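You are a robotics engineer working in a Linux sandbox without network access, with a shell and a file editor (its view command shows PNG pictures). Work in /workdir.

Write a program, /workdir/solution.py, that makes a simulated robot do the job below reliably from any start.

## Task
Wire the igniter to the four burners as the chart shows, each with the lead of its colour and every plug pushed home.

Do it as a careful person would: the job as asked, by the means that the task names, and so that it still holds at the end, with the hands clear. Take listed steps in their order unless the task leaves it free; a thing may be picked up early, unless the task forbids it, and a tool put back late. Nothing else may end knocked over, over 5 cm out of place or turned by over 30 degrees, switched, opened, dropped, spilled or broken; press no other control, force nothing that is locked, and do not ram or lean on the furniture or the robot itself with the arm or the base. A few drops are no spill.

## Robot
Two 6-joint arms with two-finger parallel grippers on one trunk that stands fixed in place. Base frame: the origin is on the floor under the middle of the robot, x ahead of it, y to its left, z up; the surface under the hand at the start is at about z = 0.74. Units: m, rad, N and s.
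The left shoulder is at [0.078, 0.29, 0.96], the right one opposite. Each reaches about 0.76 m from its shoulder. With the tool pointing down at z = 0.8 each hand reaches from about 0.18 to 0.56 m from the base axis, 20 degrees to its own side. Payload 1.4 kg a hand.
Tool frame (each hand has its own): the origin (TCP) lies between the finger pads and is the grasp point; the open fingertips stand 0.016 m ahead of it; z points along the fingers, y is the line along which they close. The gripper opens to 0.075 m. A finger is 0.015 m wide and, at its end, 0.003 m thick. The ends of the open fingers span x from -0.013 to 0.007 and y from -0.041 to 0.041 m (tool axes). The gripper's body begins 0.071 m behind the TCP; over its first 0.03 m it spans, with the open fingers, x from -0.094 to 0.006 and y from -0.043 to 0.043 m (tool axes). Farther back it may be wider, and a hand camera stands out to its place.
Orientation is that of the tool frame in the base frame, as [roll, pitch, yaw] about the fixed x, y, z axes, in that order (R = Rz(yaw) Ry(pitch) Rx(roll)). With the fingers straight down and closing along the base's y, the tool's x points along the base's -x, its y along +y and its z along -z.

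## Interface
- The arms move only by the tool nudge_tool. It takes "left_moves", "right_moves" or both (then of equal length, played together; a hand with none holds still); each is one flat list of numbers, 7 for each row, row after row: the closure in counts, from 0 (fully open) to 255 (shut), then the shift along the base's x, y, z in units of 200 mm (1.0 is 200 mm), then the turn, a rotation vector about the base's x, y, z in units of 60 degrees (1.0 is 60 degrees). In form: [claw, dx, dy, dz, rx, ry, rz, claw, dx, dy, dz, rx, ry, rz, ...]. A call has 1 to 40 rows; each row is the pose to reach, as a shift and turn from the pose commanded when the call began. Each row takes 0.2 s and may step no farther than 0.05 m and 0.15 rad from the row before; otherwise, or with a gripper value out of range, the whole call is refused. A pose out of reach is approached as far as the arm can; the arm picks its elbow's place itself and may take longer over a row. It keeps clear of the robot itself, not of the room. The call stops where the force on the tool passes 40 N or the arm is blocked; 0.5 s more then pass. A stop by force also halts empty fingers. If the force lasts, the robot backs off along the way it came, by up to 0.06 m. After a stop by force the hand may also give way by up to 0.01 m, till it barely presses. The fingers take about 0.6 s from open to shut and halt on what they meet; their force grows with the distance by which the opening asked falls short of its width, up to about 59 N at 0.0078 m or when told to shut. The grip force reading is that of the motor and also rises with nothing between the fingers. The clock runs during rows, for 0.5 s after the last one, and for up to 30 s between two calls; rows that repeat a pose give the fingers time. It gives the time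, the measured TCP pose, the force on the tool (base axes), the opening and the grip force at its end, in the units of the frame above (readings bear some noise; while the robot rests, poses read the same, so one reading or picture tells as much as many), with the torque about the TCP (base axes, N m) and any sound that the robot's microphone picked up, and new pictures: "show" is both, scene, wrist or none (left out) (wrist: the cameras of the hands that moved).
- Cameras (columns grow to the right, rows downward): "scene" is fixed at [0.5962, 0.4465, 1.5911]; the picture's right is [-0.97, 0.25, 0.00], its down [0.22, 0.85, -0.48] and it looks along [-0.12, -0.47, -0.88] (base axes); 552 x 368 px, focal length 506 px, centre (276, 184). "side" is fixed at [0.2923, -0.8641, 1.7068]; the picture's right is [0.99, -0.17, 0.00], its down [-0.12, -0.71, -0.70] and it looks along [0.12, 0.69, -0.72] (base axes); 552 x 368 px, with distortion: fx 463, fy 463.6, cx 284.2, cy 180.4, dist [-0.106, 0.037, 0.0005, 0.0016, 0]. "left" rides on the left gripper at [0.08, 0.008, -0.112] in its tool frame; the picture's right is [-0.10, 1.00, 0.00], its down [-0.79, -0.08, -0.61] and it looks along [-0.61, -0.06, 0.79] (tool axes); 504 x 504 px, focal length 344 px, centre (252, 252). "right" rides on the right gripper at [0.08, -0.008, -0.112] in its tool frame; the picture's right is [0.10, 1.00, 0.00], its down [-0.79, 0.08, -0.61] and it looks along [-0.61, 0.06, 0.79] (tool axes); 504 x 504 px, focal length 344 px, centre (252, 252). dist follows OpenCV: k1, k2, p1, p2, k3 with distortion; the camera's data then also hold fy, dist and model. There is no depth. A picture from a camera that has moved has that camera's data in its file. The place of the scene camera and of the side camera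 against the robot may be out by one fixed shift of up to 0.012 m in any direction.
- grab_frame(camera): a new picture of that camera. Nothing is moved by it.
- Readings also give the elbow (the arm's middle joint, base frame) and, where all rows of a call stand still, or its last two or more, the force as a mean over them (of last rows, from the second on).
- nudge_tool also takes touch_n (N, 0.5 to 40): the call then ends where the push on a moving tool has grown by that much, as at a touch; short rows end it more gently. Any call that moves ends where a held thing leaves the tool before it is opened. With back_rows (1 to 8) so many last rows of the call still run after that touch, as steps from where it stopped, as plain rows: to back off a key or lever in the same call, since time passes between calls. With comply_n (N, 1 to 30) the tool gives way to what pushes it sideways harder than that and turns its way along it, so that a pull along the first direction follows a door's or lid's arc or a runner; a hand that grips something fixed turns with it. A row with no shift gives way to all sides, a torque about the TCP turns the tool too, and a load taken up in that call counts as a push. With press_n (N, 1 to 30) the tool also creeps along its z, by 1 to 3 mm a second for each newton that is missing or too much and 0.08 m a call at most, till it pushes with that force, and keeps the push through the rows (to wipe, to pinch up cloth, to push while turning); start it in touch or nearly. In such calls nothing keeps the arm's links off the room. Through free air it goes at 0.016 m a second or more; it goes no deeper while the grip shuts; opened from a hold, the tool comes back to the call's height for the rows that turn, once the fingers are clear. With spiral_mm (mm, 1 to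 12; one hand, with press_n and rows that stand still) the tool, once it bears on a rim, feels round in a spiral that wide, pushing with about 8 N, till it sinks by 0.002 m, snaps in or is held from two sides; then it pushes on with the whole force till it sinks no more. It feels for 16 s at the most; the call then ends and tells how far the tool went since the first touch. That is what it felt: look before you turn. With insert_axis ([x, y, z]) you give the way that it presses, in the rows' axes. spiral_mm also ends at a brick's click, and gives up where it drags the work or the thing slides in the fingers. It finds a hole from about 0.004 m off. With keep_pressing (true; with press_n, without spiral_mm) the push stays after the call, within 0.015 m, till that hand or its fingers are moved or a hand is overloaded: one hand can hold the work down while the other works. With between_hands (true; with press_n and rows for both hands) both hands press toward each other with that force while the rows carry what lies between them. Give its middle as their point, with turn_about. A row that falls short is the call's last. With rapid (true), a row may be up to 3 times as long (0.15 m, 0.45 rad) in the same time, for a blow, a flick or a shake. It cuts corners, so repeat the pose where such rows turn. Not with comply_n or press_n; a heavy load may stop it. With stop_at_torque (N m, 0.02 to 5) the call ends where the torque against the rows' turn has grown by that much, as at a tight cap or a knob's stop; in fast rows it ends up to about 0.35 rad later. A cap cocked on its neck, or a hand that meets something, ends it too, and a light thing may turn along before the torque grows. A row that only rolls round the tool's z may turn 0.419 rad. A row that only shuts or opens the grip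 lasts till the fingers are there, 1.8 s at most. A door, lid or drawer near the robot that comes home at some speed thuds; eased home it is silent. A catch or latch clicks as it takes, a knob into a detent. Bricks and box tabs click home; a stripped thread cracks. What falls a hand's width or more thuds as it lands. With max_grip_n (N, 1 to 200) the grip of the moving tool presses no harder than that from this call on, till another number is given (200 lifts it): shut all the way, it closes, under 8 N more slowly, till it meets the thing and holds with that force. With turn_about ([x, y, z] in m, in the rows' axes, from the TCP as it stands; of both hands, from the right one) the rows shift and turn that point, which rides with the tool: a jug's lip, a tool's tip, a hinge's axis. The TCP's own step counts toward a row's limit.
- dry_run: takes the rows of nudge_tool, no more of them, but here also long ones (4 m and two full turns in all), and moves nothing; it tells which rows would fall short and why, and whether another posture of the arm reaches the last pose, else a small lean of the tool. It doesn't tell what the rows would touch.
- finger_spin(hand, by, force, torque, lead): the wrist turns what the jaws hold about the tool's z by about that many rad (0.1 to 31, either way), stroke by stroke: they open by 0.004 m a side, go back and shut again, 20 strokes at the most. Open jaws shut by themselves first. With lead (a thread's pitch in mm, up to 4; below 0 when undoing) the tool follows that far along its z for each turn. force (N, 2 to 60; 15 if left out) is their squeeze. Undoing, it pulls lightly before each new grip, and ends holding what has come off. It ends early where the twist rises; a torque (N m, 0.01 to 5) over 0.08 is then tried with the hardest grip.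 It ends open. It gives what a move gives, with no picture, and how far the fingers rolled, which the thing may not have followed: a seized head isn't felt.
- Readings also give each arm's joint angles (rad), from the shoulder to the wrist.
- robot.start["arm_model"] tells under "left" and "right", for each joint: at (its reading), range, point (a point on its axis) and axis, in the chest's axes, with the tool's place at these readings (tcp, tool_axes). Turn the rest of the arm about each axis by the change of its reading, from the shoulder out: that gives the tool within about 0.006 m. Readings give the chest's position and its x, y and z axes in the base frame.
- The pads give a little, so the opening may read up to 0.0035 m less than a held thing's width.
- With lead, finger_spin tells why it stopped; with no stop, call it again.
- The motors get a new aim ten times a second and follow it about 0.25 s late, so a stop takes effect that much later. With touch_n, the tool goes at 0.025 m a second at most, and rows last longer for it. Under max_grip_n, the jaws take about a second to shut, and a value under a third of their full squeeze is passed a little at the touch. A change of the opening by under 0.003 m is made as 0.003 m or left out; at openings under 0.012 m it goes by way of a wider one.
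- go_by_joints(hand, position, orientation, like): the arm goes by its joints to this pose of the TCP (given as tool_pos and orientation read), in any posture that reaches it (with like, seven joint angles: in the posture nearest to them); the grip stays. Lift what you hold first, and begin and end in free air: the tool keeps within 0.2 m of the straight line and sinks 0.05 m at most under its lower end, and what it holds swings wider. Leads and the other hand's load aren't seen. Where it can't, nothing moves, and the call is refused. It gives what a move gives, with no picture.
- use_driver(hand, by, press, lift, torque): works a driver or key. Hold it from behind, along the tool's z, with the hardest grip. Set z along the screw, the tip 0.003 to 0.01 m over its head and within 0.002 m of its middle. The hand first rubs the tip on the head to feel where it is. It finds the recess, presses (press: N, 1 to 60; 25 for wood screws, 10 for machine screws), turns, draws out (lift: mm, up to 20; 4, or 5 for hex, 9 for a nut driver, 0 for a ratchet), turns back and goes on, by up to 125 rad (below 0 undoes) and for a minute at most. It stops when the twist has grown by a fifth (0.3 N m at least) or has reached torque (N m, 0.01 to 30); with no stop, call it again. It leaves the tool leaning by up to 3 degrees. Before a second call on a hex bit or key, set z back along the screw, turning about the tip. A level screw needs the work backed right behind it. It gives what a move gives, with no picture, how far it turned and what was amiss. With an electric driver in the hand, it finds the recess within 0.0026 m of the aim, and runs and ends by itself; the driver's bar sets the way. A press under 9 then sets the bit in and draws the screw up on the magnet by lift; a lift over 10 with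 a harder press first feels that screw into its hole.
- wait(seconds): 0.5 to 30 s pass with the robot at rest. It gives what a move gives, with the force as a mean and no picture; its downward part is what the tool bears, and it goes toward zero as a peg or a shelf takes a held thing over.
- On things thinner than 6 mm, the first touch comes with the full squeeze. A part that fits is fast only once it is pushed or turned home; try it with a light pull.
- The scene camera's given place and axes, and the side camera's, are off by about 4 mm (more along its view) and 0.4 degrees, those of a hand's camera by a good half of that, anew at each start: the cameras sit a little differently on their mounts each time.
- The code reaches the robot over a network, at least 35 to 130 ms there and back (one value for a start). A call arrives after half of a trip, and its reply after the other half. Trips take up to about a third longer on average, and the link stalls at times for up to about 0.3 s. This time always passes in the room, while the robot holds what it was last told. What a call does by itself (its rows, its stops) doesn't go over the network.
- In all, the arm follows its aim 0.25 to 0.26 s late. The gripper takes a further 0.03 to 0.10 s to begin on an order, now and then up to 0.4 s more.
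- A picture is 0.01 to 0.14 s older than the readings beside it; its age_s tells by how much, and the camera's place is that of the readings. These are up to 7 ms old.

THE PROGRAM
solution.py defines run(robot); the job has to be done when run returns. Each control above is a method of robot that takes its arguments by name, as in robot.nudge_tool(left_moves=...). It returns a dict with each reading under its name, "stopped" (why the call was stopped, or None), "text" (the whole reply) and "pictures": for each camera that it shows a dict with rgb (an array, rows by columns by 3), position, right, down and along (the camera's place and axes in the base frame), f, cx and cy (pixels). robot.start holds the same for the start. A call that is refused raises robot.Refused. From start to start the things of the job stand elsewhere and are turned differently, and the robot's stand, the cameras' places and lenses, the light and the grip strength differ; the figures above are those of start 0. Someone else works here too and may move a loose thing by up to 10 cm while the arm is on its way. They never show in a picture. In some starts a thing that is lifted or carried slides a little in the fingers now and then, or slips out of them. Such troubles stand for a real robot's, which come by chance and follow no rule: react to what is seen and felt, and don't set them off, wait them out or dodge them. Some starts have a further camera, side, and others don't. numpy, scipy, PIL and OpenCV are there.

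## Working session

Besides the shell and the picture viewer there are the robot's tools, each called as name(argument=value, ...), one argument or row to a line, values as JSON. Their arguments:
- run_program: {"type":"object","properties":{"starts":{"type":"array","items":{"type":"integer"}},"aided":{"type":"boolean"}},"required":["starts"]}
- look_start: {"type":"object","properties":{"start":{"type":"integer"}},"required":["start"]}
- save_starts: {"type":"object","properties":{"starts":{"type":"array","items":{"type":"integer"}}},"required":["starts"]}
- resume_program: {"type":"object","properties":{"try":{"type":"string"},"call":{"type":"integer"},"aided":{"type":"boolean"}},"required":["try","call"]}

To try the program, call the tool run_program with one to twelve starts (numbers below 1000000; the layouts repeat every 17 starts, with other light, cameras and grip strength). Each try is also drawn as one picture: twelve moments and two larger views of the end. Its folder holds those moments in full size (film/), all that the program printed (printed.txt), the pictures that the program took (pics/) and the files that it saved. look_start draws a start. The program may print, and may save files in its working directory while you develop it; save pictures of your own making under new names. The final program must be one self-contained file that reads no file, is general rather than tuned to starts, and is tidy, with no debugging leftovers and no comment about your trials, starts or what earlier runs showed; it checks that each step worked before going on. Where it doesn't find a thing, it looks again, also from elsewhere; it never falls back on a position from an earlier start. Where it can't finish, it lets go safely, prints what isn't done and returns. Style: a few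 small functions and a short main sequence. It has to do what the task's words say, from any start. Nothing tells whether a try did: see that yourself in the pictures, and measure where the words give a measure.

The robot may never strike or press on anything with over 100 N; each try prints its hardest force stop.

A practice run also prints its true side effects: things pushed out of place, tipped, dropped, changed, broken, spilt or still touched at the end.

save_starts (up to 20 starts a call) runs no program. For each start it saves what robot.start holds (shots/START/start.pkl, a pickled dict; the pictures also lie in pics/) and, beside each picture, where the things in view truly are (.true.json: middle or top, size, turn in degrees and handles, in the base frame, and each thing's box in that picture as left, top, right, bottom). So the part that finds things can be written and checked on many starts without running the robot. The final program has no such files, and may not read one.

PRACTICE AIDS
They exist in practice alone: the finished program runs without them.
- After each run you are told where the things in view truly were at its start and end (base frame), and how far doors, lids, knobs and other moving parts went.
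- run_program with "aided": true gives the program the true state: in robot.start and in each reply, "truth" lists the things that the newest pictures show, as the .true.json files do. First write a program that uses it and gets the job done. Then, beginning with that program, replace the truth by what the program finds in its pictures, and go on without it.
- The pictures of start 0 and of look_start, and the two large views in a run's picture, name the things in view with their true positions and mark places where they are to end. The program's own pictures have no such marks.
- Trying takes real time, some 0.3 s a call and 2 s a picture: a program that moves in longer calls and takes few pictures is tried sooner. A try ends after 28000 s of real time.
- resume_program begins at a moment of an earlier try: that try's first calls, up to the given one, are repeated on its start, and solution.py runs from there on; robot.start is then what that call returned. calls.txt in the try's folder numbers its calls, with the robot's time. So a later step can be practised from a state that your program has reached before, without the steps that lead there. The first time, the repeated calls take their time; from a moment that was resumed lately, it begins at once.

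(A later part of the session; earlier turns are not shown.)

```bash
cd /workdir; cat part1.py
```

```text
"""Wires the igniter to the four burners as the chart shows.

Every place is given in the frame of the rail that carries them: the origin lies in the middle of
the row of sockets, x points into the sockets, y along the row to the robot's left, and z up.
"""
from collections import namedtuple
from contextlib import suppress
from itertools import combinations, product

import cv2
import numpy as np
from scipy.ndimage import map_coordinates
from scipy.optimize import least_squares, linear_sum_assignment

X, Y, Z = np.eye(3)
COLOURS = ('red', 'yellow', 'blue', 'white')
SOCKETS = np.outer([.186, .118, .06, .02, -.02, -.06, -.118, -.186], Y)
IGNITER = [2, 3, 4, 5]
TABLE = -.036
LYING = TABLE + .0065
# The rail's plate, the igniter and the two pairs of burners, each by two opposite corners.
RAIL = [np.array(box) for box in ([[-.006, -.233, TABLE], [.07, .233, TABLE + .006]],
                                  [[0, -.081, TABLE], [.055, .081, .034]],
                                  [[-.003, .092, TABLE], [.055, .212, .062]],
                                  [[-.003, -.212, TABLE], [.055, -.092, .062]])]
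# A plug in a socket and the stiff arch of its cable, from that socket.
PLUGGED = np.array([[-.045, -.008, -.008], [0, .008, .008]])
ARCH = np.array([[-.11, -.015, TABLE], [0, .015, -.004]])


class Setback(Exception):
    """A step didn't work out."""


class Covered(Setback):
    """Another cable lies over the plug."""


# Geometry

def frame(position=(0, 0, 0), turn=(0, 0, 0)):
    pose = np.eye(4)
    pose[:3, :3] = cv2.Rodrigues(np.array(turn, float))[0]
    pose[:3, 3] = position
    return pose


def turned(axis, degrees):
    return frame(turn=axis * np.radians(degrees))


def carry(pose, points):
    return np.asarray(points) @ pose[:3, :3].T + pose[:3, 3]


def gap(a, b):
    """The shift and the rotation vector that take pose a to pose b."""
    return np.r_[b[:3, 3] - a[:3, 3], cv2.Rodrigues(b[:3, :3] @ a[:3, :3].T)[0].ravel()]


def distance(a, b):
    return np.linalg.norm(a[:3, 3] - b[:3, 3])


def heading(pose):
    return np.degrees(np.arctan2(pose[1, 0], pose[0, 0]))


def lattice(low, high, step):
    """Points that fill a box, at most a step apart."""
    return np.array(list(product(*(np.linspace(a, b, int((b - a) / step) + 2) for a, b in zip(low, high)))))


def hand_pose(position, yaw=0, tilt=0):
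    """The fingers point down, then lean `tilt` degrees forward; forward is `yaw` degrees from x."""
    return frame(position) @ turned(Z, yaw) @ turned(Y, 180 - tilt)


def view_pose(point, reach, yaw, dip):
    """The hand's pose from which its camera sees a point clear of the fingers, `dip` degrees down."""
    return hand_pose(point, yaw, 74 - dip) @ frame(reach * np.array([.274, 0, -.962]) - [.08, 0, -.112])


# Pictures

def colour_masks(rgb):
    """Sorts the pixels by colour, with the gripper's body as grey and the mat for the brightness."""
    rgb = cv2.GaussianBlur(np.float32(rgb), (0, 0), .6)
    hue, saturation, value = cv2.split(cv2.cvtColor(rgb / np.median(rgb[-60:, 100:-100], axis=(0, 1)), cv2.COLOR_RGB2HSV))
    mat = (hue > 110) & (hue < 185) & (saturation > .11)
    value *= .6 / np.median(value[mat]) if mat.sum() > 2000 else .23
    vivid = (saturation > .28) & (value > .2)
    return {'mat': mat,
            'dark': value < .4,
            'orange': (hue > 8) & (hue < 36) & (saturation > .45) & (value > .25),
            'red': ((hue < 13) | (hue > 335)) & vivid,
            'yellow': (hue > 35) & (hue < 80) & vivid,
            'blue': (hue > 195) & (hue < 245) & vivid,
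            'white': (saturation < .2) & (value > .4)}


class View:
    """A picture from a hand camera, and the joint angles at which it was taken."""

    def __init__(self, arm, picture):
        self.q, self.rgb = arm.measured() + arm.slack * arm.PLAY, picture['rgb']
        self.focal, self.centre = picture['f'], np.array([picture['cx'], picture['cy']]) - .5
        self.camera = arm.pose(self.q) @ arm.mount
        self.masks = colour_masks(self.rgb)
        smooth = cv2.GaussianBlur(np.float32(self.rgb), (0, 0), .8)
        dx, dy = (np.int16(cv2.Sobel(smooth, -1, *order)) for order in ((1, 0), (0, 1)))
        edges = cv2.Canny(dx, dy, 24, 40, L2gradient=True) > 0
        slopes = np.float32(np.stack([dx[edges], dy[edges]], axis=-1))
        steepest = slopes[range(len(slopes)), np.linalg.norm(slopes, axis=2).argmax(1)]
        self.edges, self.normals = np.argwhere(edges)[:, ::-1], steepest / np.linalg.norm(steepest, axis=1)[:, None]

    def project(self, points, camera=None):
        camera = self.camera if camera is None else camera
        local = (np.asarray(points) - camera[:3, 3]) @ camera[:3, :3]
        return local[..., :2] / np.maximum(local[..., 2:], 1e-3) * self.focal + self.centre

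    def part(self, mask, pose, points):
        """The share of these points of a pose that falls on a mask."""
        return map_coordinates(mask, self.project(carry(pose, points)).T[::-1], float, order=0).mean()

    def foreign(self, colour):
        """The mask of the other leads."""
        return np.any([self.masks[other] for other in COLOURS if other != colour], axis=0) & ~self.masks[colour]

    def shows(self, point, border=15):
        return (np.abs(self.project(point) - self.centre) < self.centre - border).all()

    def rectify(self, image, centre, across, down, half):
        """Samples `image` on a grid in space, `half` steps of `across` and of `down` each way."""
        a, b = np.meshgrid(np.arange(-half[0], half[0] + 1), np.arange(-half[1], half[1] + 1))
        pixels = self.project(centre + a[..., None] * across + b[..., None] * down)
        return cv2.remap(np.float32(image), np.float32(pixels.clip(-9, 9999)), None, cv2.INTER_LINEAR)


def blobs(mask, smallest, largest):
    """The mask's connected parts within a range of areas, each as a mask."""
    count, labels, stats, _ = cv2.connectedComponentsWithStats(np.uint8(mask))
    return [np.uint8(labels == i) for i in range(1, count) if smallest <= stats[i, cv2.CC_STAT_AREA] <= largest]


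def middle(blob):
    x, y, width, height = cv2.boundingRect(blob)
    return np.array([x + (width - 1) / 2, y + (height - 1) / 2])


def corners(box):
    return np.array(list(product(*box.T)))


def orange_rings(view):
    """The pixels of the igniter's four socket rings from left to right, or None."""
    rings = [middle(blob) for blob in blobs(view.masks['orange'], 30, 2000)
             if view.masks['dark'][cv2.dilate(blob, None, iterations=2) > cv2.dilate(blob, None)].mean() > .6]
    for row in map(np.array, combinations(sorted(rings, key=lambda ring: -ring[0]), 4)):
        steps = np.diff(row, axis=0)
        if np.linalg.norm(np.diff(steps, axis=0), axis=1).max() < .35 * np.linalg.norm(steps[1]):
            return row
    return None


def match_rings(view, reach=.005, step=.0004):
    """The pixels of the empty sockets that are in sight near their expected places, by socket."""
    radius = np.hypot(*np.mgrid[-29:30, -29:30]) * step
    template = cv2.GaussianBlur(np.float32((radius < .0092) - 1.3 * (radius < .003)), (0, 0), 1.2)
    margin, rings = int(reach / step), {}
    for index, socket in enumerate(SOCKETS):
        patch = view.rectify(view.rgb[..., 0], socket, Y * step, Z * step, [29 + margin] * 2)
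        score = cv2.matchTemplate(patch, template, cv2.TM_CCOEFF_NORMED)
        _, best, _, (i, j) = cv2.minMaxLoc(score)
        if view.shows(socket) and best > .8 and 0 < min(i, j) and max(i, j) < 2 * margin:
            di, dj = ((a - c) / (a + c - 2 * b) / 2 for a, b, c in (score[j, i - 1:i + 2], score[j - 1:j + 2, i]))
            rings[index] = view.project(socket + step * np.array([0, i + di - margin, j + dj - margin]))
    return rings


def fingertip(views, guess, reach=24):
    """The pixel of a fingertip: the top of what stays dark from picture to picture."""
    corner = guess.astype(int) - reach
    dark = np.all([view.masks['dark'][corner[1]:, corner[0]:][:2 * reach, :2 * reach] for view in views], axis=0)
    rows, columns = np.nonzero(max(blobs(dark, 1, dark.size), key=np.sum))
    return corner + [columns[rows < rows.min() + 3].mean(), rows.min() - .5]


# The chart

def glyph(patch):
    """The bright character in the middle of a patch, cut out and brought to one size and contrast."""
    bright = patch > (patch.min() + patch.max()) / 2 - 1
    near = np.outer(*map(np.hanning, patch.shape))
    x, y, width, height = cv2.boundingRect(max(blobs(bright, 1, bright.size), key=lambda blob: (blob * near).sum()))
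    shape = cv2.GaussianBlur(cv2.resize(patch[y:y + height, x:x + width], (20, 24)), (0, 0), 1.2).ravel()
    return (shape - shape.mean()) / (np.linalg.norm(shape - shape.mean()) + 1e-9)


def socket_labels(sightings):
    """The character over each socket."""
    labels = []
    for index, socket in enumerate(SOCKETS):
        patches = [view.rectify(view.rgb[..., 1], socket + Z * .0215, -Y * .0003, -Z * .0003, (24, 24))
                   for view, rings in sightings if index in rings]
        labels.append(glyph(255 - np.median(patches, axis=0)))
    return np.array(labels)


def stripes(view, colour):
    """The left and right end of each straight bar of a colour."""
    for blob in blobs(view.masks[colour], 200, 4000):
        pixels = np.argwhere(blob)[:, ::-1]
        centre, (_, _, axes) = pixels.mean(0), np.linalg.svd(pixels - pixels.mean(0), full_matrices=False)
        length, width = np.std((pixels - centre) @ axes.T, axis=0) * 12 ** .5
        if length > 8 * width and len(pixels) > .8 * length * width:
            along = axes[0] * np.sign(axes[0, 0])
            yield centre + np.outer(np.percentile((pixels - centre) @ along, [99, 1]), along)


def read_chart(view, labels):
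    """The colour that each socket is to get, or None where the chart can't be read in this picture.

    The coloured stripes fix the chart's grid; the white one takes the row that reads best."""
    best, wiring = .6, None
    for *bars, white in product(*(stripes(view, colour) for colour in COLOURS[:3]), range(4)):
        ranks = np.argsort(np.argsort([-bar[:, 1].mean() for bar in bars]))
        heights = 40 + 72 * np.r_[ranks + (ranks >= white), white]
        warp = cv2.findHomography(np.concatenate(bars), np.float32([[x, y] for y in heights[:3] for x in (75, 375)]))[0]
        chart = cv2.warpPerspective(np.float32(view.rgb[..., 1]), warp, (450, 300))
        likeness = np.array([glyph(chart[y - 26:y + 27, x - 26:x + 27]) for y in heights for x in (40, 410)]) @ labels.T
        sockets = linear_sum_assignment(likeness, maximize=True)[1]
        worst = likeness[range(8), sockets].min()
        if read_chart.dev is None or worst > read_chart.dev[3]: read_chart.dev = chart, likeness, sockets, worst  # dev
        if worst > best and (np.isin(sockets, IGNITER).reshape(4, 2).sum(1) == 1).all():
            best, wiring = worst, {int(socket): COLOURS[i // 2] for i, socket in enumerate(sockets)}
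    return wiring


read_chart.dev = None  # dev


# Plugs: a plug's frame lies in the middle of its body, with x along the pin.

Plug = namedtuple('Plug', 'colour pose share')
BODY = np.array([(np.array([.013, .0065, .0065]) - .0009 * (np.arange(3) != i)) * sign
                 for i in range(3) for sign in product((-1, 1), repeat=3)])
INSIDE = lattice((-.01, -.004, -.004), (.01, .004, .004), .002)
TOP = lattice((-.009, -.003, .0065), (.013, .003, .0065), .001)
# How far a plug's six coordinates may be from a guess, on the mat and in the fingers.
LOOSE = np.array([.003, .003, .003, .35, .13, .1])
HELD = np.array([.003, .001, .004, .03, .1, .02])


def outline(view, pose):
    return cv2.convexHull(np.float32(view.project(carry(pose, BODY))))[:, 0]


def edges_near(view, colour, pose, reach=.012):
    """Edges near a plug with its colour on the inner side: their places and outward normals."""
    hull, margin = outline(view, pose), reach * view.focal / distance(pose, view.camera)
    near = ((view.edges > hull.min(0) - margin) & (view.edges < hull.max(0) + margin)).all(1)
    points, normals = np.tile(view.edges[near], (2, 1)), np.r_[view.normals[near], -view.normals[near]]
    steps = np.arange(-2.25, 2.3, .5)
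    across = (points[:, None] + steps[:, None] * normals[:, None]).clip(0, 2 * view.centre)
    profiles = np.stack([map_coordinates(view.rgb[..., i], across.T[::-1], float, order=1).T for i in range(3)], axis=2)
    weights = np.linalg.norm(np.diff(profiles, axis=1), axis=2) ** 3 + 1e-9
    points = points + (weights @ (steps[1:] - .25) / weights.sum(1))[:, None] * normals
    inside, outside = view.masks[colour], ~view.masks[colour] | view.masks['mat']
    keep = np.all([map_coordinates(mask, (points + step * normals).T[::-1], order=0)
                   for mask, step in ((inside, -4.5), (inside, -2.2), (outside, 2.5))], axis=0)
    return points[keep], normals[keep]


def fit_plug(view, colour, guess, spread, tries=5):
    """Fits a plug's outline to a picture, and tells what share of that outline the picture shows."""
    points, outward = edges_near(view, colour, guess)
    steps = np.repeat([1e-4, 5e-3], 3) / spread

    def pose(x):
        return guess @ frame(x[:3] * spread[:3], x[3:] * spread[3:])

    def misses(x):
        hull = outline(view, pose(x))
        normals = (np.roll(hull, -1, 0) - hull)[:, ::-1] * [1, -1]
        lengths = np.linalg.norm(normals, axis=1) + 1e-9
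        normals /= lengths[:, None]
        beyond = points @ normals.T - (normals * hull).sum(1)
        return beyond.max(1), (normals[beyond.argmax(1)] * outward).sum(1) > .85, lengths.sum()

    def share(x, tolerance):
        miss, alike, length = misses(x)
        return (alike & (np.abs(miss) < tolerance)).sum() / length

    def refined(x):
        for tolerance in (4, 3, 2, 1.5, 1, 1, .7, .7, .7):
            miss, alike, _ = misses(x)
            slopes = np.transpose([(misses(x + step * unit)[0] - miss) / step for step, unit in zip(steps, np.eye(6))])
            weighted = slopes.T * alike / (1 + (miss / tolerance) ** 2) ** 2 / (2 * tolerance) ** 2
            x = x - np.linalg.solve(weighted @ slopes + np.eye(6), weighted @ miss + x)
        return x

    starts = sorted(np.random.default_rng(0).uniform(-2, 2, (60 * tries, 6)), key=lambda x: -share(x, 3))[:tries]
    best = max(map(refined, [np.zeros(6)] + starts), key=lambda x: share(x, .8) - .01 * x @ x)
    return Plug(colour, pose(best), share(best, .8))


def plug_template(yaw, step):
    """A plug with its cable as seen from above, and a border round it."""
    down, across = np.mgrid[-17:18, -17:18] * step
    x, y = np.tensordot(turned(Z, -yaw)[:2, :2], [across, down], 1)
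    plug = (abs(x) < .013) & (abs(y) < .0065) | (x < 0) & (x > -.031) & (abs(y) < .0025)
    border = (abs(x) < .031) & (abs(y) < .014) & ~plug & ~((x > 0) & (x < .023) & (abs(y) < .003))
    return np.float32(plug / plug.sum()), np.float32(border / border.sum())


def solid(view, plug):
    """Tells a plug from cables side by side: much of its body has its colour, and no mat shows through."""
    return view.part(view.masks[plug.colour], plug.pose, INSIDE) > .45 and view.part(view.masks['mat'], plug.pose, INSIDE) < .08


def find_plugs(view, colour, boxes, step=.002):
    """The plugs of a colour that a picture shows on the mat, outside of these boxes."""
    centre, half, eye = np.array([-.074, 0, LYING]), np.array([80, 260]), view.camera[:3, 3]
    own, foreign = (view.rectify(mask, centre, X * step, Y * step, half) for mask in (view.masks[colour], view.foreign(colour)))
    for box in boxes:
        rays = corners(box) - eye
        shadow = (eye + rays * (LYING - eye[2]) / rays[:, 2:] - centre)[:, :2] / step + half
        cv2.fillConvexPoly(own, cv2.convexHull(np.int32(shadow.round())), 0)
    scores = np.array([cv2.filter2D(own, -1, plug - .8 * border, borderType=cv2.BORDER_CONSTANT) / (1 - cv2.filter2D(foreign, -1, plug).clip(0, .4))
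                       for plug, border in (plug_template(yaw, step) for yaw in range(0, 360, 15))])
    plugs = []
    while scores.max() > .62 and len(plugs) < 5:
        turn, row, column = np.unravel_index(scores.argmax(), scores.shape)
        find_plugs.dev.append(scores.max())  # dev
        scores[:, max(row - 12, 0):row + 13, max(column - 12, 0):column + 13] = 0
        guess = frame(centre + step * np.r_[[column, row] - half, 0]) @ turned(Z, 15 * turn)
        plugs.append(fit_plug(view, colour, guess, LOOSE, tries=2))
    return sorted((plug for plug in plugs if plug.share > .25 and solid(view, plug)), key=lambda plug: -plug.share)


def free_cable(view, plug):
    """Follows a plug's cable, also under others, and gives poses on it that have bare mat on both sides."""
    own, foreign = view.masks[plug.colour], view.foreign(plug.colour)
    core = lattice((-.012, -.001, 0), (.012, .001, 0), .002)
    pose = frame([*plug.pose[:2, 3], TABLE + .003]) @ turned(Z, heading(plug.pose)) @ frame(-X * .02)
    for _ in range(22):
        turns = (pose @ turned(Z, turn) for turn in sorted(range(-30, 31, 3), key=abs))
        pose = max(turns, key=lambda pose: view.part(own + .6 * foreign, pose, core * [1.3, 3, 0] - X * .016)) @ frame(-X * .01)
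        beside = min(view.part(view.masks['mat'], pose, core * [1.2, 5, 0] + Y * side) for side in (-.013, .013))
        if view.part(own, pose, core) > .7 and beside > .95:
            yield pose


find_plugs.dev = []  # dev
```

```bash
cd /workdir; cat part2.py
```

```text
# Arms

class Arm:
    """One arm, moved by its joint angles through a model that is fitted to what its camera sees."""

    JOINTS = [0, 1, 3, 4, 5, 6]
    STIFFNESS = np.array([80, 80, 80, 9.5, 10, 10])
    STICTION = np.array([4, 10, -16, 12, 3, 5]) * 1e-3
    PLAY = np.array([.0018, 0, 0, 0, 0, 0])
    OPEN = .075
    PARKED = np.array([-.3, -.1, 1.8, 1.35, 1.57, -.3])
    # The model's unknowns: the rail's place and turn, the joints' offsets, their sag under the
    # hand's weight, the hand's shift and turn, and the play that this weight takes up in the wrist.
    USUAL = np.r_[.5, 0, .776, 0, np.zeros(6), .04, 0, 0, np.zeros(6), .0035]
    SPREAD = np.r_[.3, .3, .01, .2, [.035] * 6, .03, .03, .05, [.0015] * 3, [.004] * 3, .0015]

    def __init__(self, robot, side):
        self.robot, self.side, self.reply = robot, side, robot.start
        self.outward = 1 if side == 'left' else -1
        model, picture = robot.start['arm_model'][side], robot.start['pictures'][side]
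        chest = frame(robot.start['chest position'])
        chest[:3, :3] = np.transpose(robot.start['chest axes'])
        self.zero, self.limits, points, axes = (np.array(model[key])[self.JOINTS] for key in ('at', 'range', 'point', 'axis'))
        self.points = carry(chest, points)
        self.axes = axes / np.linalg.norm(axes, axis=1)[:, None] @ chest[:3, :3].T
        self.tool = chest @ frame(model['tcp'], cv2.Rodrigues(np.transpose(model['tool_axes']))[0])
        camera_axes = np.transpose([picture[key] for key in ('right', 'down', 'along')])
        self.mount = np.linalg.inv(self.reading()) @ frame(picture['position'], cv2.Rodrigues(camera_axes)[0])
        self.model, self.sightings = self.USUAL.copy(), {}
        self.command, self.opening, self.slack, self.heard = self.measured(), self.OPEN, 0, ''

    def reading(self):
        roll, pitch, yaw = self.reply[self.side + '_orientation']
        return frame(self.reply[self.side + '_tool_pos'], Z * yaw) @ frame(turn=Y * pitch) @ frame(turn=X * roll)

    def width(self):
        return self.reply[self.side + '_gripper_width']

    def chain(self, q):
        """The tool's pose as the robot reckons it, in the base frame, and its Jacobian."""
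        pose, axes, points = np.eye(4), [], []
        for axis, point, angle in zip(self.axes, self.points, q - self.zero):
            axes.append(pose[:3, :3] @ axis)
            points.append(pose[:3, :3] @ point + pose[:3, 3])
            step = frame(turn=axis * angle)
            step[:3, 3] = point - step[:3, :3] @ point
            pose = pose @ step
        pose = pose @ self.tool
        return pose, np.vstack([np.cross(axes, pose[:3, 3] - points).T, np.transpose(axes)])

    def torques(self, q, force, point):
        """The joint torques for a force (base axes) at a point of the tool."""
        pose, jacobian = self.chain(q)
        return np.r_[force, np.cross(pose[:3, :3] @ point, force)] @ jacobian

    def pose(self, q=None, model=None):
        """The tool's true pose in the rail's frame."""
        q, model = self.measured() if q is None else q, self.model if model is None else model
        load = self.torques(q, -Z, (-.044, 0, -.11))
        sag = np.r_[0, load[1:4] * model[10:13], np.tanh(load[4] / .005) * model[19], 0]
        rail = frame(model[:3], Z * model[3])
        return np.linalg.inv(rail) @ self.chain(q + model[4:10] + sag)[0] @ frame(model[13:16], model[16:19])

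    def solve(self, error, q):
        """Newton's method on the joints; None where the error doesn't vanish."""
        weights = np.array([1, 1, 1, .2, .2, .2])
        for _ in range(20):
            rest, jacobian = error(q) * weights, self.chain(q)[1] * weights[:, None]
            if np.linalg.norm(rest) < 3e-5:
                return q
            step = np.linalg.solve(jacobian.T @ jacobian + 1e-5 * np.eye(6), jacobian.T @ rest)
            q = q + step * min(1, .5 / np.abs(step).max())
        return None

    def measured(self):
        """The joint angles, from the tool's pose, which is read more finely than they are."""
        rough, reading = np.array(self.reply[self.side + '_joint angles'])[self.JOINTS], self.reading()
        q = self.solve(lambda q: gap(self.chain(q)[0], reading), rough)
        return rough if q is None else q

    def angles(self, pose, near=(.3, .6, 1.4, .9, 1.57, 0), margin=.02):
        """The joint angles for a true pose, or None where it is out of reach."""
        q = self.solve(lambda q: gap(self.pose(q), pose), np.array(near))
        return q if q is not None and (np.abs(q - self.limits.mean(1)) < np.ptp(self.limits, axis=1) / 2 - margin).all() else None

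    def reaches(self, *poses):
        return all(self.angles(pose, margin=.06) is not None for pose in poses)

    def play(self, path, opening=None, **options):
        """Runs through a list of joint angles; tells whether it got to the end."""
        self.opening = self.opening if opening is None else opening
        claw = round(255 * (1 - self.opening / self.OPEN))
        for first in range(0, len(path), 40):
            part, origin = path[first:first + 40], self.chain(self.command)[0]
            rows = [np.r_[claw, gap(origin, self.chain(q)[0]) / np.repeat([.2, np.pi / 3], 3)] for q in part]
            for turn in np.diff([q[0] for q in [self.command] + part]):
                self.slack = np.clip(self.slack - turn / .008, -1, 1)
            self.reply = self.robot.nudge_tool(**{self.side + '_moves': np.ravel(rows).tolist()}, **options)
            self.heard += self.reply.get('heard') or ''
            self.command = self.measured() if self.reply['stopped'] else part[-1]
            if self.reply['stopped']:
                return False
        return True

    def line(self, start, end, step=.035):
        """Evenly spaced joint angles from start to end."""
        move = gap(self.chain(start)[0], self.chain(end)[0])
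        rows = max(np.linalg.norm(move[:3]) / step, np.linalg.norm(move[3:]) / .11, np.abs(end - start).max() / .11)
        return list(np.linspace(start, end, int(rows) + 2)[1:])

    def straight(self, start, end, step):
        """Joint angles from start to end that keep the tool on a straight line where it can be."""
        guide, path = self.line(start, end, .07)[1::2], [start]
        places = np.linspace(self.pose(start)[:3, 3], self.pose(end)[:3, 3], len(self.line(start, end, .07)) + 1)[2::2]
        for q, place in zip(guide, places):
            pose = self.pose(q)
            pose[:3, 3] = place
            straight = self.angles(pose, q)
            path += self.line(path[-1], q if straight is None else straight, step)
        return path[1:] + self.line(path[-1], end, step)

    def pushing(self, pose, force):
        """The command under which the soft joints push along x with this force at this pose."""
        q = self.angles(pose, self.command)
        if q is None:
            raise Setback('the socket is out of reach')
        return q + self.torques(q, frame(turn=Z * self.model[3])[:3, 0] * force, (0, 0, .016)) / self.STIFFNESS

    def dither(self, q, rows):
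        """A dying shake about q, which frees the joints from their friction."""
        return [q + self.STICTION * 2 * (1 - i / rows) * (-1) ** i for i in range(rows + 1)]

    def go(self, *poses, opening=None, step=.035, shake=0):
        """Goes through these poses; `shake` rows of dither bring the tool closer to the last."""
        path = [self.command]
        for pose in poses:
            q = self.angles(pose, path[-1])
            q = self.angles(pose) if q is None else q
            if q is None:
                raise Setback('a pose is out of reach')
            path += self.straight(path[-1], q, step)
        if not self.play(path[1:] + (self.dither(q, shake) if shake else []), opening):
            raise Setback(self.reply['stopped'])

    def settle(self, *poses, within, **options):
        """Goes through these poses in free air, and makes up for what it falls short of the last."""
        self.go(*poses, shake=8, **options)
        for _ in range(2):
            if np.linalg.norm(gap(poses[-1], self.pose()) * np.repeat([1, .1], 3)) > within:
                log('  resync', (gap(poses[-1], self.pose()) * 1e3).round(1))  # dev
                self.command = self.measured()
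                self.go(poses[-1], shake=8)

    def grip(self, opening):
        self.play([self.command] * 4, opening)

    def holds(self):
        return self.opening == 0 and self.width() > .002

    def park(self):
        if not np.array_equal(self.command, self.PARKED):
            self.play(self.straight(self.command, self.PARKED, .04))

    def look(self):
        self.play([self.command], show='wrist')
        return View(self, self.reply['pictures'][self.side])

    def find_mount(self, views):
        """Corrects the camera's place on the hand by where it sees the open fingertips."""
        tips = [[.006, side * (self.width() / 2 + .0018), .016] for side in (-1, 1)]
        pixels = [fingertip(views, guess) for guess in views[0].project(tips, self.mount)]
        fit = least_squares(lambda shift: (views[0].project(tips, frame(shift) @ self.mount) - pixels).ravel(), np.zeros(3))
        self.mount = frame(fit.x) @ self.mount
        log(self.side, 'mount', fit.x * 1e3, fit.fun.round(1))  # dev

    def calibrate(self, view, rings):
        """Adds a picture's sockets to those seen so far, and fits the model to all of them."""
        if not rings:
            return
        self.sightings[view] = rings

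        def residuals(x):
            model = self.USUAL + x * self.SPREAD
            misses = [view.project(SOCKETS[list(rings)], self.pose(view.q, model) @ self.mount) - list(rings.values())
                      for view, rings in self.sightings.items()]
            return np.r_[np.ravel(np.concatenate(misses)) / .6, x]

        before = np.abs(view.project(SOCKETS[list(rings)]) - list(rings.values())).max()  # dev
        fit = least_squares(residuals, (self.model - self.USUAL) / self.SPREAD, x_scale='jac', ftol=1e-3, max_nfev=15)
        self.model = self.USUAL + fit.x * self.SPREAD
        for view in self.sightings:
            view.camera = self.pose(view.q) @ self.mount
        log(f'  calibrate {list(rings)} before {before:.1f} rms {np.sqrt(np.mean(fit.fun[:-20] ** 2)) * .6:.2f}')  # dev
```

```bash
cd /workdir; cat part3.py
```

```text
# Getting to know the rail

OUTLOOKS = [(0, 0), (-.06, .08), (.04, -.1), (.06, .12)]


def survey_pose(arm, shift=(0, 0)):
    return view_pose([shift[0] - .14, (.2 + shift[1]) * arm.outward, LYING], .41, 0, 64)


def sight_rail(arm, view):
    """Fits the arm's model to the sockets in a picture; tells whether the igniter was in it."""
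    rings = orange_rings(view)
    if rings is not None:
        arm.calibrate(view, dict(zip(IGNITER, rings)))
        arm.calibrate(view, match_rings(view))
    return rings is not None


def learn(arm):
    """Finds the rail, and how the arm and its camera truly stand to it."""
    views = [arm.look()]
    for x, y in product((-.17, -.24), (0, .13, -.13)):
        if arm.reaches(hand_pose([x, y, .22], 0, 20)):
            arm.go(hand_pose([x, y, .22], 0, 20))
            views.append(arm.look())
            if orange_rings(views[-1]) is not None:
                break
    else:
        raise Setback('the igniter is nowhere to be seen')
    arm.find_mount(views + [View(arm, arm.robot.start['pictures'][arm.side])])
    sight_rail(arm, views[-1])
    for y, reach, yaw, dip in ((0, .26, 0, 48), (0, .25, -42, 42), (0, .24, 25, 36), (.06, .22, 0, 28)):
        pose = view_pose(Y * y * arm.outward, reach, yaw * arm.outward, dip)
        if arm.reaches(pose):
            arm.go(pose, opening=0)
            sight_rail(arm, arm.look())
        else: log('  unreachable', y, yaw)  # dev
    arm.go(survey_pose(arm))
    sight_rail(arm, arm.look())
    arm.park()
    log(arm.model)  # dev


def read_wiring(arms):
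    labels = socket_labels([sighting for arm in arms for sighting in arm.sightings.items()])
    for dip, y, arm in product((27, 33, 21), (0, .08), arms):
        pose = view_pose([.16, y * arm.outward, .09], .41, 0, dip)
        if arm.reaches(pose):
            arm.go(pose)
            read_chart.dev = None  # dev
            wiring = read_chart(arm.look(), labels)
            log('chart', dip, y, arm.side, wiring, read_chart.dev and read_chart.dev[3])  # dev
            arm.park()
            if wiring:
                return wiring
    raise Setback('the chart is not readable')


def survey(arms, shift):
    """Looks over the mat with both hands."""
    views = []
    for arm in arms:
        if arm.reaches(survey_pose(arm, shift)):
            arm.go(survey_pose(arm, shift), opening=0)
            views.append(arm.look())
            arm.park()
    return views


def loose_plugs(views, colours, boxes):
    """A loose plug for each entry in this list of colours, as far as the pictures show them."""
    plugs = []
    for colour in sorted(set(colours)):
        seen = [(distance(plug.pose, view.camera) - plug.share / 2, plug) for view in views for plug in find_plugs(view, colour, boxes)]
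        for _, plug in sorted(seen, key=lambda entry: entry[0]):
            if not any(same(plug, other) for other in plugs) and [other.colour for other in plugs].count(colour) < colours.count(colour):
                plugs.append(plug)
    log('survey', REC.n, ' '.join(f'{p.colour[0]}({p.pose[0, 3] * 1e3:.0f},{p.pose[1, 3] * 1e3:.0f},{heading(p.pose):.0f}) {p.share:.2f}' for p in plugs), 'MISSING' * (len(colours) - len(plugs)))  # dev
    return plugs


# Planning: a grasp's style is the hand's tilt along the plug, its lean to one side and its skew.

GRASP_OPENING = .024
TRAVEL = .09
TILT = 41
PLUGGING = list(product((TILT, TILT - 6), (0, 10, -10, 18, -18, 25, -25), (0, 12, -12)))
SHIFTING = PLUGGING + list(product((25, 10), (0, 15, -15, 25, -25), (0, 180)))
PULLING = list(product((10, 25, TILT), (0,), (0, 180)))
LEAD = .39
# What a job has to reckon with: the colour in each filled socket, the loose plugs and the jobs that failed.
Scene = namedtuple('Scene', 'plugged plugs failures views')
Job = namedtuple('Job', 'arm plug style socket')


def hand_points():
    """Points on the half-open fingers, the gripper's body and the camera, in the tool's frame."""
    points = [*lattice((-.094, -.043, -.13), (.006, .043, -.07), .014), *lattice((.006, -.025, -.13), (.098, .025, -.094), .014)]
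    for z, side in product(np.linspace(-.07, .016, 15), (-1, 1)):
        y = side * (GRASP_OPENING / 2 + np.interp(z, [-.055, -.03, -.011, .016], [.027, .015, .007, .002]))
        points += [(x, y, z) for x in np.linspace(.81 * z - .019, .006, 7)]
    return np.array(points)


HAND = hand_points()


def same(plug, other, within=.018):
    return plug.colour == other.colour and distance(plug.pose, other.pose) < within


def obstacles(plugged):
    return RAIL + [PLUGGED + SOCKETS[socket] for socket in plugged]


def clearance(poses, boxes):
    points = np.concatenate([carry(pose, HAND) for pose in poses])
    return min((np.linalg.norm(points - points.clip(*box), axis=1).min() for box in boxes), default=1)


def grasp_pose(plug, style):
    """The fingers' lowest corners come beside the plug, just high enough to pass over a cable."""
    tilt, lean, skew = style
    droop = np.clip(-np.degrees(plug[2, 0]), 0, 20) * (skew != 180)
    corner = frame(plug[:3, 3]) @ turned(Z, heading(plug) + skew) @ frame([-.0075 * tilt / TILT, 0, abs(lean) * 1.3e-4 - .003])
    return corner @ turned(X, lean) @ hand_pose((0, 0, 0), 0, tilt - droop) @ frame([-.006, 0, -.016])


def usual_hold(style):
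    """Where a plug comes to sit in the tool's frame, once the fingers have squared it."""
    tilt, lean, skew = style
    return np.linalg.inv(frame(Z * abs(lean) * 1.6e-4) @ grasp_pose(np.eye(4), (tilt, 0, 180 * (skew == 180))))


def backed(pose, length):
    return pose @ frame(-Z * length)


def raised(pose):
    return frame(Z * max(TRAVEL - pose[2, 3], 0)) @ pose


def approach(plug, style):
    """The way in to a plug: overhead, down, along the fingers."""
    grasp = grasp_pose(plug, style)
    return [raised(backed(grasp, .05) @ turned(Y, 10)), backed(grasp, .05), backed(grasp, .025), grasp]


def fits(plug, style, boxes):
    way = approach(plug, style)
    return clearance(way + [frame(Z * .03) @ way[1]], boxes) > .003


def at_socket(socket, hold, offset):
    """The hand's pose with the plug at this offset from home."""
    return frame(SOCKETS[socket] + offset - X * .013) @ np.linalg.inv(hold)


def awkwardness(plug, style, scene):
    """Counts against a grasp: slant, missing the plug's faces, other plugs, arches, and having failed before."""
    tilt, lean, skew = style
    grasp = grasp_pose(plug.pose, style)
    askew = np.degrees(np.arccos(min(np.abs(grasp[:3, 1] @ plug.pose[:3, 1:3]).max(), 1)))
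    others = [np.percentile(carry(other.pose, BODY), [0, 100], axis=0) for other in scene.plugs if not same(plug, other)]
    touches = [clearance([grasp], boxes) < .001 for boxes in (others, [ARCH + SOCKETS[socket] for socket in scene.plugged])]
    failed = sum(same(plug, job.plug) and abs(job.style[1] - lean) < 9 for job in scene.failures)
    return TILT - tilt + abs(lean) + abs(skew) + 3 * max(askew - 20, 0) + np.dot(touches, [40, 8]) + 15 * failed


def find_job(arms, plug, socket, scene):
    """The plainest grasp that an arm can carry through to this socket, or with None to move the plug."""
    styles = [style for style in (SHIFTING if socket is None else PLUGGING) if fits(plug.pose, style, obstacles(scene.plugged))]
    styles.sort(key=lambda style: awkwardness(plug, style, scene))
    for style, arm in product(styles, sorted(arms, key=lambda arm: arm.outward * plug.pose[1, 0])):
        ending = [] if socket is None else [at_socket(socket, usual_hold(style), offset) for offset in (X * .01, [-.04, 0, .075])]
        if arm.reaches(*approach(plug.pose, style)[::-1], *ending):
            return Job(arm, plug, style, socket)
    return None


def tangle(plug, socket, scene):
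    """Counts against a socket for a plug: other plugs that its cable would cover, and dragging its far end."""
    others = [other for other in scene.plugs if other is not plug]
    ends = [(SOCKETS[index] - X * .013, X) for index, colour in scene.plugged.items() if colour == plug.colour]
    ends += [(other.pose[:3, 3], .4 * other.pose[:3, 0]) for other in others if other.colour == plug.colour]
    start, (end, way) = SOCKETS[socket] - X * .013, (ends + [(plug.pose[:3, 3], 0)])[0]
    bow, t = max(.24 - .3 * abs(end - start)[1], .17), np.linspace(0, 1, 30)[:, None]
    cable = ((1 - t) ** 2 * ((1 + 2 * t) * start - 3 * t * bow * X) + t ** 2 * ((3 - 2 * t) * end - 3 * (1 - t) * bow * way))[:, :2]
    misses = [np.linalg.norm(cable - other.pose[:2, 3], axis=1).min() for other in others if other.colour != plug.colour]
    drag = max(np.linalg.norm(np.diff(cable, axis=0), axis=1).sum() - LEAD, 0)
    return np.clip(1.5 - np.array(misses) / .03, 0, 1).sum() + min(drag / .15, .5)


def plan(arms, wanted, scene):
    """The next job: the one that leaves the other plugs best to get at, and near the rail first."""
    def free(plug, sockets):
        return any(fits(plug.pose, style, obstacles(sockets)) for style in PLUGGING)

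    options, handy = [], [plug for plug in scene.plugs if free(plug, scene.plugged)]
    for plug in scene.plugs:
        cost = sum(same(plug, job.plug, .03) for job in scene.failures) * .7 - 2 * plug.pose[0, 3]
        sockets = sorted((socket for socket in wanted if wanted[socket] == plug.colour), key=lambda socket: socket * plug.pose[1, 0])
        options += [(cost + tangle(plug, socket, scene) + .8 * crossed, plug, socket) for crossed, socket in enumerate(sockets)]
        options += [(cost + 3 * any(plug is other for other in handy), plug, None)]
    log('  options', ' '.join(f'{p.colour[0]}{"+-"[int(p.pose[1, 0] < 0)]}{s}:{c:.2f}' for c, p, s in sorted(options, key=lambda option: option[0])[:7]))  # dev
    for _, plug, socket in sorted(options, key=lambda option: option[0]):
        job = find_job(arms, plug, socket, scene)
        if job and (socket is None or all(free(other, [*scene.plugged, socket]) for other in handy if other is not plug)):
            return job
    return None


def clear_spot(arm, plug, hold, scene):
    """A pose on bare mat, near this plug and off the rail, where it can be put down and taken again."""
    def bare(spot):
        return max(view.part(view.masks['mat'], spot, room) for view in scene.views)

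    room = lattice((-.028, -.02, 0), (.028, .02, 0), .002)
    spots = [frame([x, y, LYING]) @ turned(Z, yaw) for x in (-.085, -.11, -.135, -.16)
             for y in np.arange(-.27, .28, .03) for yaw in (0, 30, -30, 60, -60, 85, -85)]
    spots.sort(key=lambda spot: distance(spot, plug) + .03 * np.linalg.norm(gap(spot, plug)[3:]) + .6 * (1 - bare(spot)))
    for spot in spots:
        hand = spot @ np.linalg.inv(hold)
        if (fits(spot, PLUGGING[0], obstacles(range(8))) and clearance([hand], obstacles(scene.plugged)) > .005
                and arm.reaches(hand, raised(hand), *approach(spot, PLUGGING[0]))):
            return spot
    raise Setback('there is no place to put the plug')


# Handling

def look_again(job, scene):
    """Looks at the plug from overhead, and fits the job to how it lies now."""
    job.arm.settle(approach(job.plug.pose, job.style)[0], within=.004, opening=GRASP_OPENING)
    view = job.arm.look()
    plug = next((plug for plug in find_plugs(view, job.plug.colour, []) if same(plug, job.plug)), None)
    log('  above', desc((plug or job.plug).pose), plug and round(plug.share, 2), round(view.part(view.foreign(job.plug.colour), (plug or job.plug).pose, TOP), 2)); show(view, plug or job.plug, 'above' if plug else 'LOST')  # dev
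    if plug is None and view.part(view.masks['mat'], job.plug.pose, INSIDE) > .4:
        raise Setback('the plug is no longer there')
    if plug is None or view.part(view.foreign(plug.colour), plug.pose, TOP) > .1:
        raise Covered('a cable lies over the plug')
    job = find_job([job.arm], plug, job.socket, scene)
    if job is None:
        raise Setback('the hand cannot get at the plug')
    log('  style', job.style)  # dev
    return job


def take(arm, plug, style):
    """Closes in on a plug by sight, grips it and lifts it."""
    arm.go(*approach(plug.pose, style)[:3], step=.025, shake=6)
    view = arm.look()
    plug = fit_plug(view, plug.colour, plug.pose, LOOSE)
    log('  near', desc(plug.pose), round(plug.share, 2)); show(view, plug, 'near')  # dev
    if plug.share < .24:
        raise Setback('the plug is no longer there')
    way = approach(plug.pose, style)
    arm.go(way[-1], step=.012, shake=8)
    log('  off', (gap(way[-1], arm.pose()) * 1e3).round(1))  # dev
    short = gap(arm.pose(), way[-1])
    if short[2] < -.004:
        arm.go(frame(short[:3].clip(-.012, .012)) @ way[-1], step=.004, shake=8)
        log('  off2', (gap(way[-1], arm.pose()) * 1e3).round(1))  # dev
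    arm.grip(0)
    log('  width', arm.width())  # dev
    if not .0095 < arm.width() < .0138:
        show(arm.look(), plug, 'WIDTH')  # dev
        arm.grip(GRASP_OPENING)
        raise Setback('the fingers did not close on the plug alone')
    arm.go(way[1], way[0], step=.025)


def measure_hold(arm, colour, usual):
    """Where the plug sits in the tool's frame. The sockets in the picture refine the arm's model."""
    view = arm.look()
    arm.calibrate(view, match_rings(view))
    hand = arm.pose(view.q)
    plug = fit_plug(view, colour, hand @ usual, HELD)
    log('  hold', REC.n, desc(np.linalg.inv(hand @ usual) @ plug.pose), round(plug.share, 2), 'w', arm.width(), truth(colour)); show(view, plug, 'hold')  # dev
    if not arm.holds() or plug.share < .3:
        raise Setback('the plug is not in the fingers')
    return np.linalg.inv(hand) @ plug.pose


def enter(arm, socket, hold, aside):
    """Sets the pin on the socket's mouth without force, and then lets a light push draw it in."""
    arm.settle(at_socket(socket, hold, aside - X * .015), within=.002)
    log('  aimed', desc(frame(-SOCKETS[socket]) @ arm.pose() @ hold))  # dev
    for depth in (-.008, -.003):
        arm.go(at_socket(socket, hold, aside + X * depth), shake=8)
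    light = arm.pushing(at_socket(socket, hold, aside - X * .004), 4)
    arm.play(arm.line(arm.command, light, .005) + arm.dither(light, 4))
    log('  light', round((arm.pose() @ hold)[0, 3] * 1e3 + 13, 1), desc(frame(-SOCKETS[socket]) @ arm.pose() @ hold), arm.reply[arm.side + '_wrist_force'])  # dev


def push_home(arm, socket, hold):
    """Pushes till the plug snaps in, and tries it with a light pull; tells whether it is fast."""
    def push(force):
        peak = arm.pushing(home, force)
        arm.play(arm.line(arm.command, peak, .015) + [peak] + arm.line(peak, arm.pushing(home, 0), .02))
        log('  push', force, round(gap(home, arm.pose())[0] * 1e3, 1), arm.heard)  # dev
        return gap(home, arm.pose())[0]

    home, arm.heard = at_socket(socket, hold, 0), ''
    for force in (20, 24, 28):
        if push(force) < -.007 or 'snap' in arm.heard:
            break
    if 'snap' not in arm.heard or push(-6) < -.008 or not arm.holds():
        return False
    push(12)
    return 'pop' not in arm.heard


def plug_in(arm, colour, usual, socket):
    arm.go(raised(at_socket(socket, usual, [-.04, .03 * arm.outward, 0])))
    for side, aside in ((arm.outward, 0), (-arm.outward, -.002), (arm.outward, .002)):
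        arm.go(at_socket(socket, usual, [-.04, .03 * side, .035]))
        hold = measure_hold(arm, colour, usual)
        arm.settle(at_socket(socket, hold, [-.025, 0, .015]), at_socket(socket, hold, X * -.02), within=.002)
        hold = measure_hold(arm, colour, usual)
        enter(arm, socket, hold, Z * aside)
        if push_home(arm, socket, hold):
            return
        arm.go(at_socket(socket, hold, X * -.04), step=.015)
    raise Setback('the plug does not go home')


def put_down(job, scene):
    arm, hold = job.arm, usual_hold(job.style)
    hand = frame(Z * .002) @ clear_spot(arm, job.plug.pose, hold, scene) @ np.linalg.inv(hold)
    arm.go(raised(arm.pose(arm.command)), raised(hand))
    arm.go(hand, step=.02, shake=4)


def pull_cable(arm, grip, end, style):
    """Pinches a cable on the mat, draws it to another place and lays it down."""
    way, there = approach(grip, style), grasp_pose(end, style)
    arm.settle(*way[:2], frame(Z * .015) @ way[-1], within=.003, opening=GRASP_OPENING, step=.025)
    arm.go(frame(Z * -.007) @ way[-1], step=.004)
    log('  down', (gap(way[-1], arm.pose()) * 1e3).round(1))  # dev
    arm.grip(.001)
    log('  width', arm.width()); show(arm.look(), Plug('', grip, 0), 'cable')  # dev
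    if not .002 < arm.width() < .007:
        raise Setback('the fingers did not close on the cable alone')
    arm.go(frame(Z * .03) @ way[-1], frame(Z * .03) @ there, frame(Z * .015) @ there, step=.015)
    log('  pulled', arm.width()); show(arm.look(), Plug('', end, 0), 'pulled')  # dev


def uncover(arms, plug, scene):
    """Draws a plug out from under other cables, by the nearest free stretch of its own."""
    grips = [grip for view in scene.views if view.shows(plug.pose[:3, 3]) for grip in free_cable(view, plug)]
    for grip, style, arm in product(sorted(grips, key=lambda grip: distance(grip, plug.pose)), PULLING, arms):
        end = grip @ frame(-X * np.clip(distance(grip, plug.pose) + .01, .055, .11))
        end[0, 3] = np.clip(end[0, 3], -.19, -.07)
        if all(fits(pose, style, obstacles(scene.plugged)) and arm.reaches(*approach(pose, style)) for pose in (grip, end)):
            log('  PULL', arm.side, desc(grip), desc(end), style)  # dev
            try:
                return pull_cable(arm, grip, end, style)
            finally:
                let_go(arm)
    raise Setback('no part of its cable is free')


def let_go(arm):
    """Opens the fingers a little, draws them off along themselves and parks the arm."""
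    arm.grip(GRASP_OPENING)
    pose = arm.pose()
    if pose[2, 3] < TRAVEL - .02:
        for way in ([backed(pose, .04), raised(backed(pose, .04))], [raised(pose)], [frame(Z * .04) @ pose]):
            if arm.reaches(*way):
                with suppress(Setback):
                    arm.go(*way, step=.025)
                break
    arm.park()


def carry_out(arms, job, scene):
    """Plugs a plug in, or else brings it to a better place; tells whether it is plugged in."""
    log('JOB', job.arm.side, job.plug.colour, desc(job.plug.pose), job.style, job.socket)  # dev
    try:
        job = look_again(job, scene)
        take(job.arm, job.plug, job.style)
        if job.socket is not None:
            plug_in(job.arm, job.plug.colour, usual_hold(job.style), job.socket)
            return True
    except Covered:
        log('COVERED')  # dev
        job.arm.park()
        uncover(arms, job.plug, scene)
    except Setback:
        if job.arm.holds():
            put_down(job, scene)
        raise
    else:
        put_down(job, scene)
    return False


def wire_up(arms, wiring):
    """Plugs in one plug after another, each after a fresh look. Gives the sockets that are done."""
    plugged, failures, stalled = {}, [], 0
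    while stalled < 8 and len(failures) < 8:
        views = survey(arms, OUTLOOKS[max(stalled - 1, 0) % len(OUTLOOKS)])
        empty = {socket for view in views for socket in match_rings(view)}
        if empty & plugged.keys(): log('REVOKED', plugged, empty)  # dev
        plugged = {socket: colour for socket, colour in plugged.items() if socket not in empty}
        wanted = {socket: colour for socket, colour in wiring.items() if socket not in plugged}
        if not wanted:
            break
        scene = Scene(plugged, loose_plugs(views, list(wanted.values()), obstacles(plugged)), failures, views)
        job, stalled = plan(arms, wanted, scene), stalled + 1
        if job is None:
            continue
        try:
            if carry_out(arms, job, scene):
                plugged[job.socket], stalled = job.plug.colour, 0
        except Setback as setback:
            print(f'{job.plug.colour} plug: {setback}')
            log('SETBACK', setback)  # dev
            failures.append(job)
        let_go(job.arm)
    return plugged


def run(robot):
    arms = [Arm(robot, 'left'), Arm(robot, 'right')]
    try:
        for arm in arms:
            arm.park()
        for arm in arms:
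            learn(arm)
        wiring = read_wiring(arms)
        plugged = wire_up(arms, wiring)
    except (Setback, robot.Refused) as setback:
        print(f'Not done: {setback}')
        log('NOT DONE', setback)  # dev
        for arm in arms:
            let_go(arm)
        return
    for socket in sorted(wiring.keys() - plugged.keys()):
        print(f'Not done: socket {socket + 1} from the left has no {wiring[socket]} plug')
```

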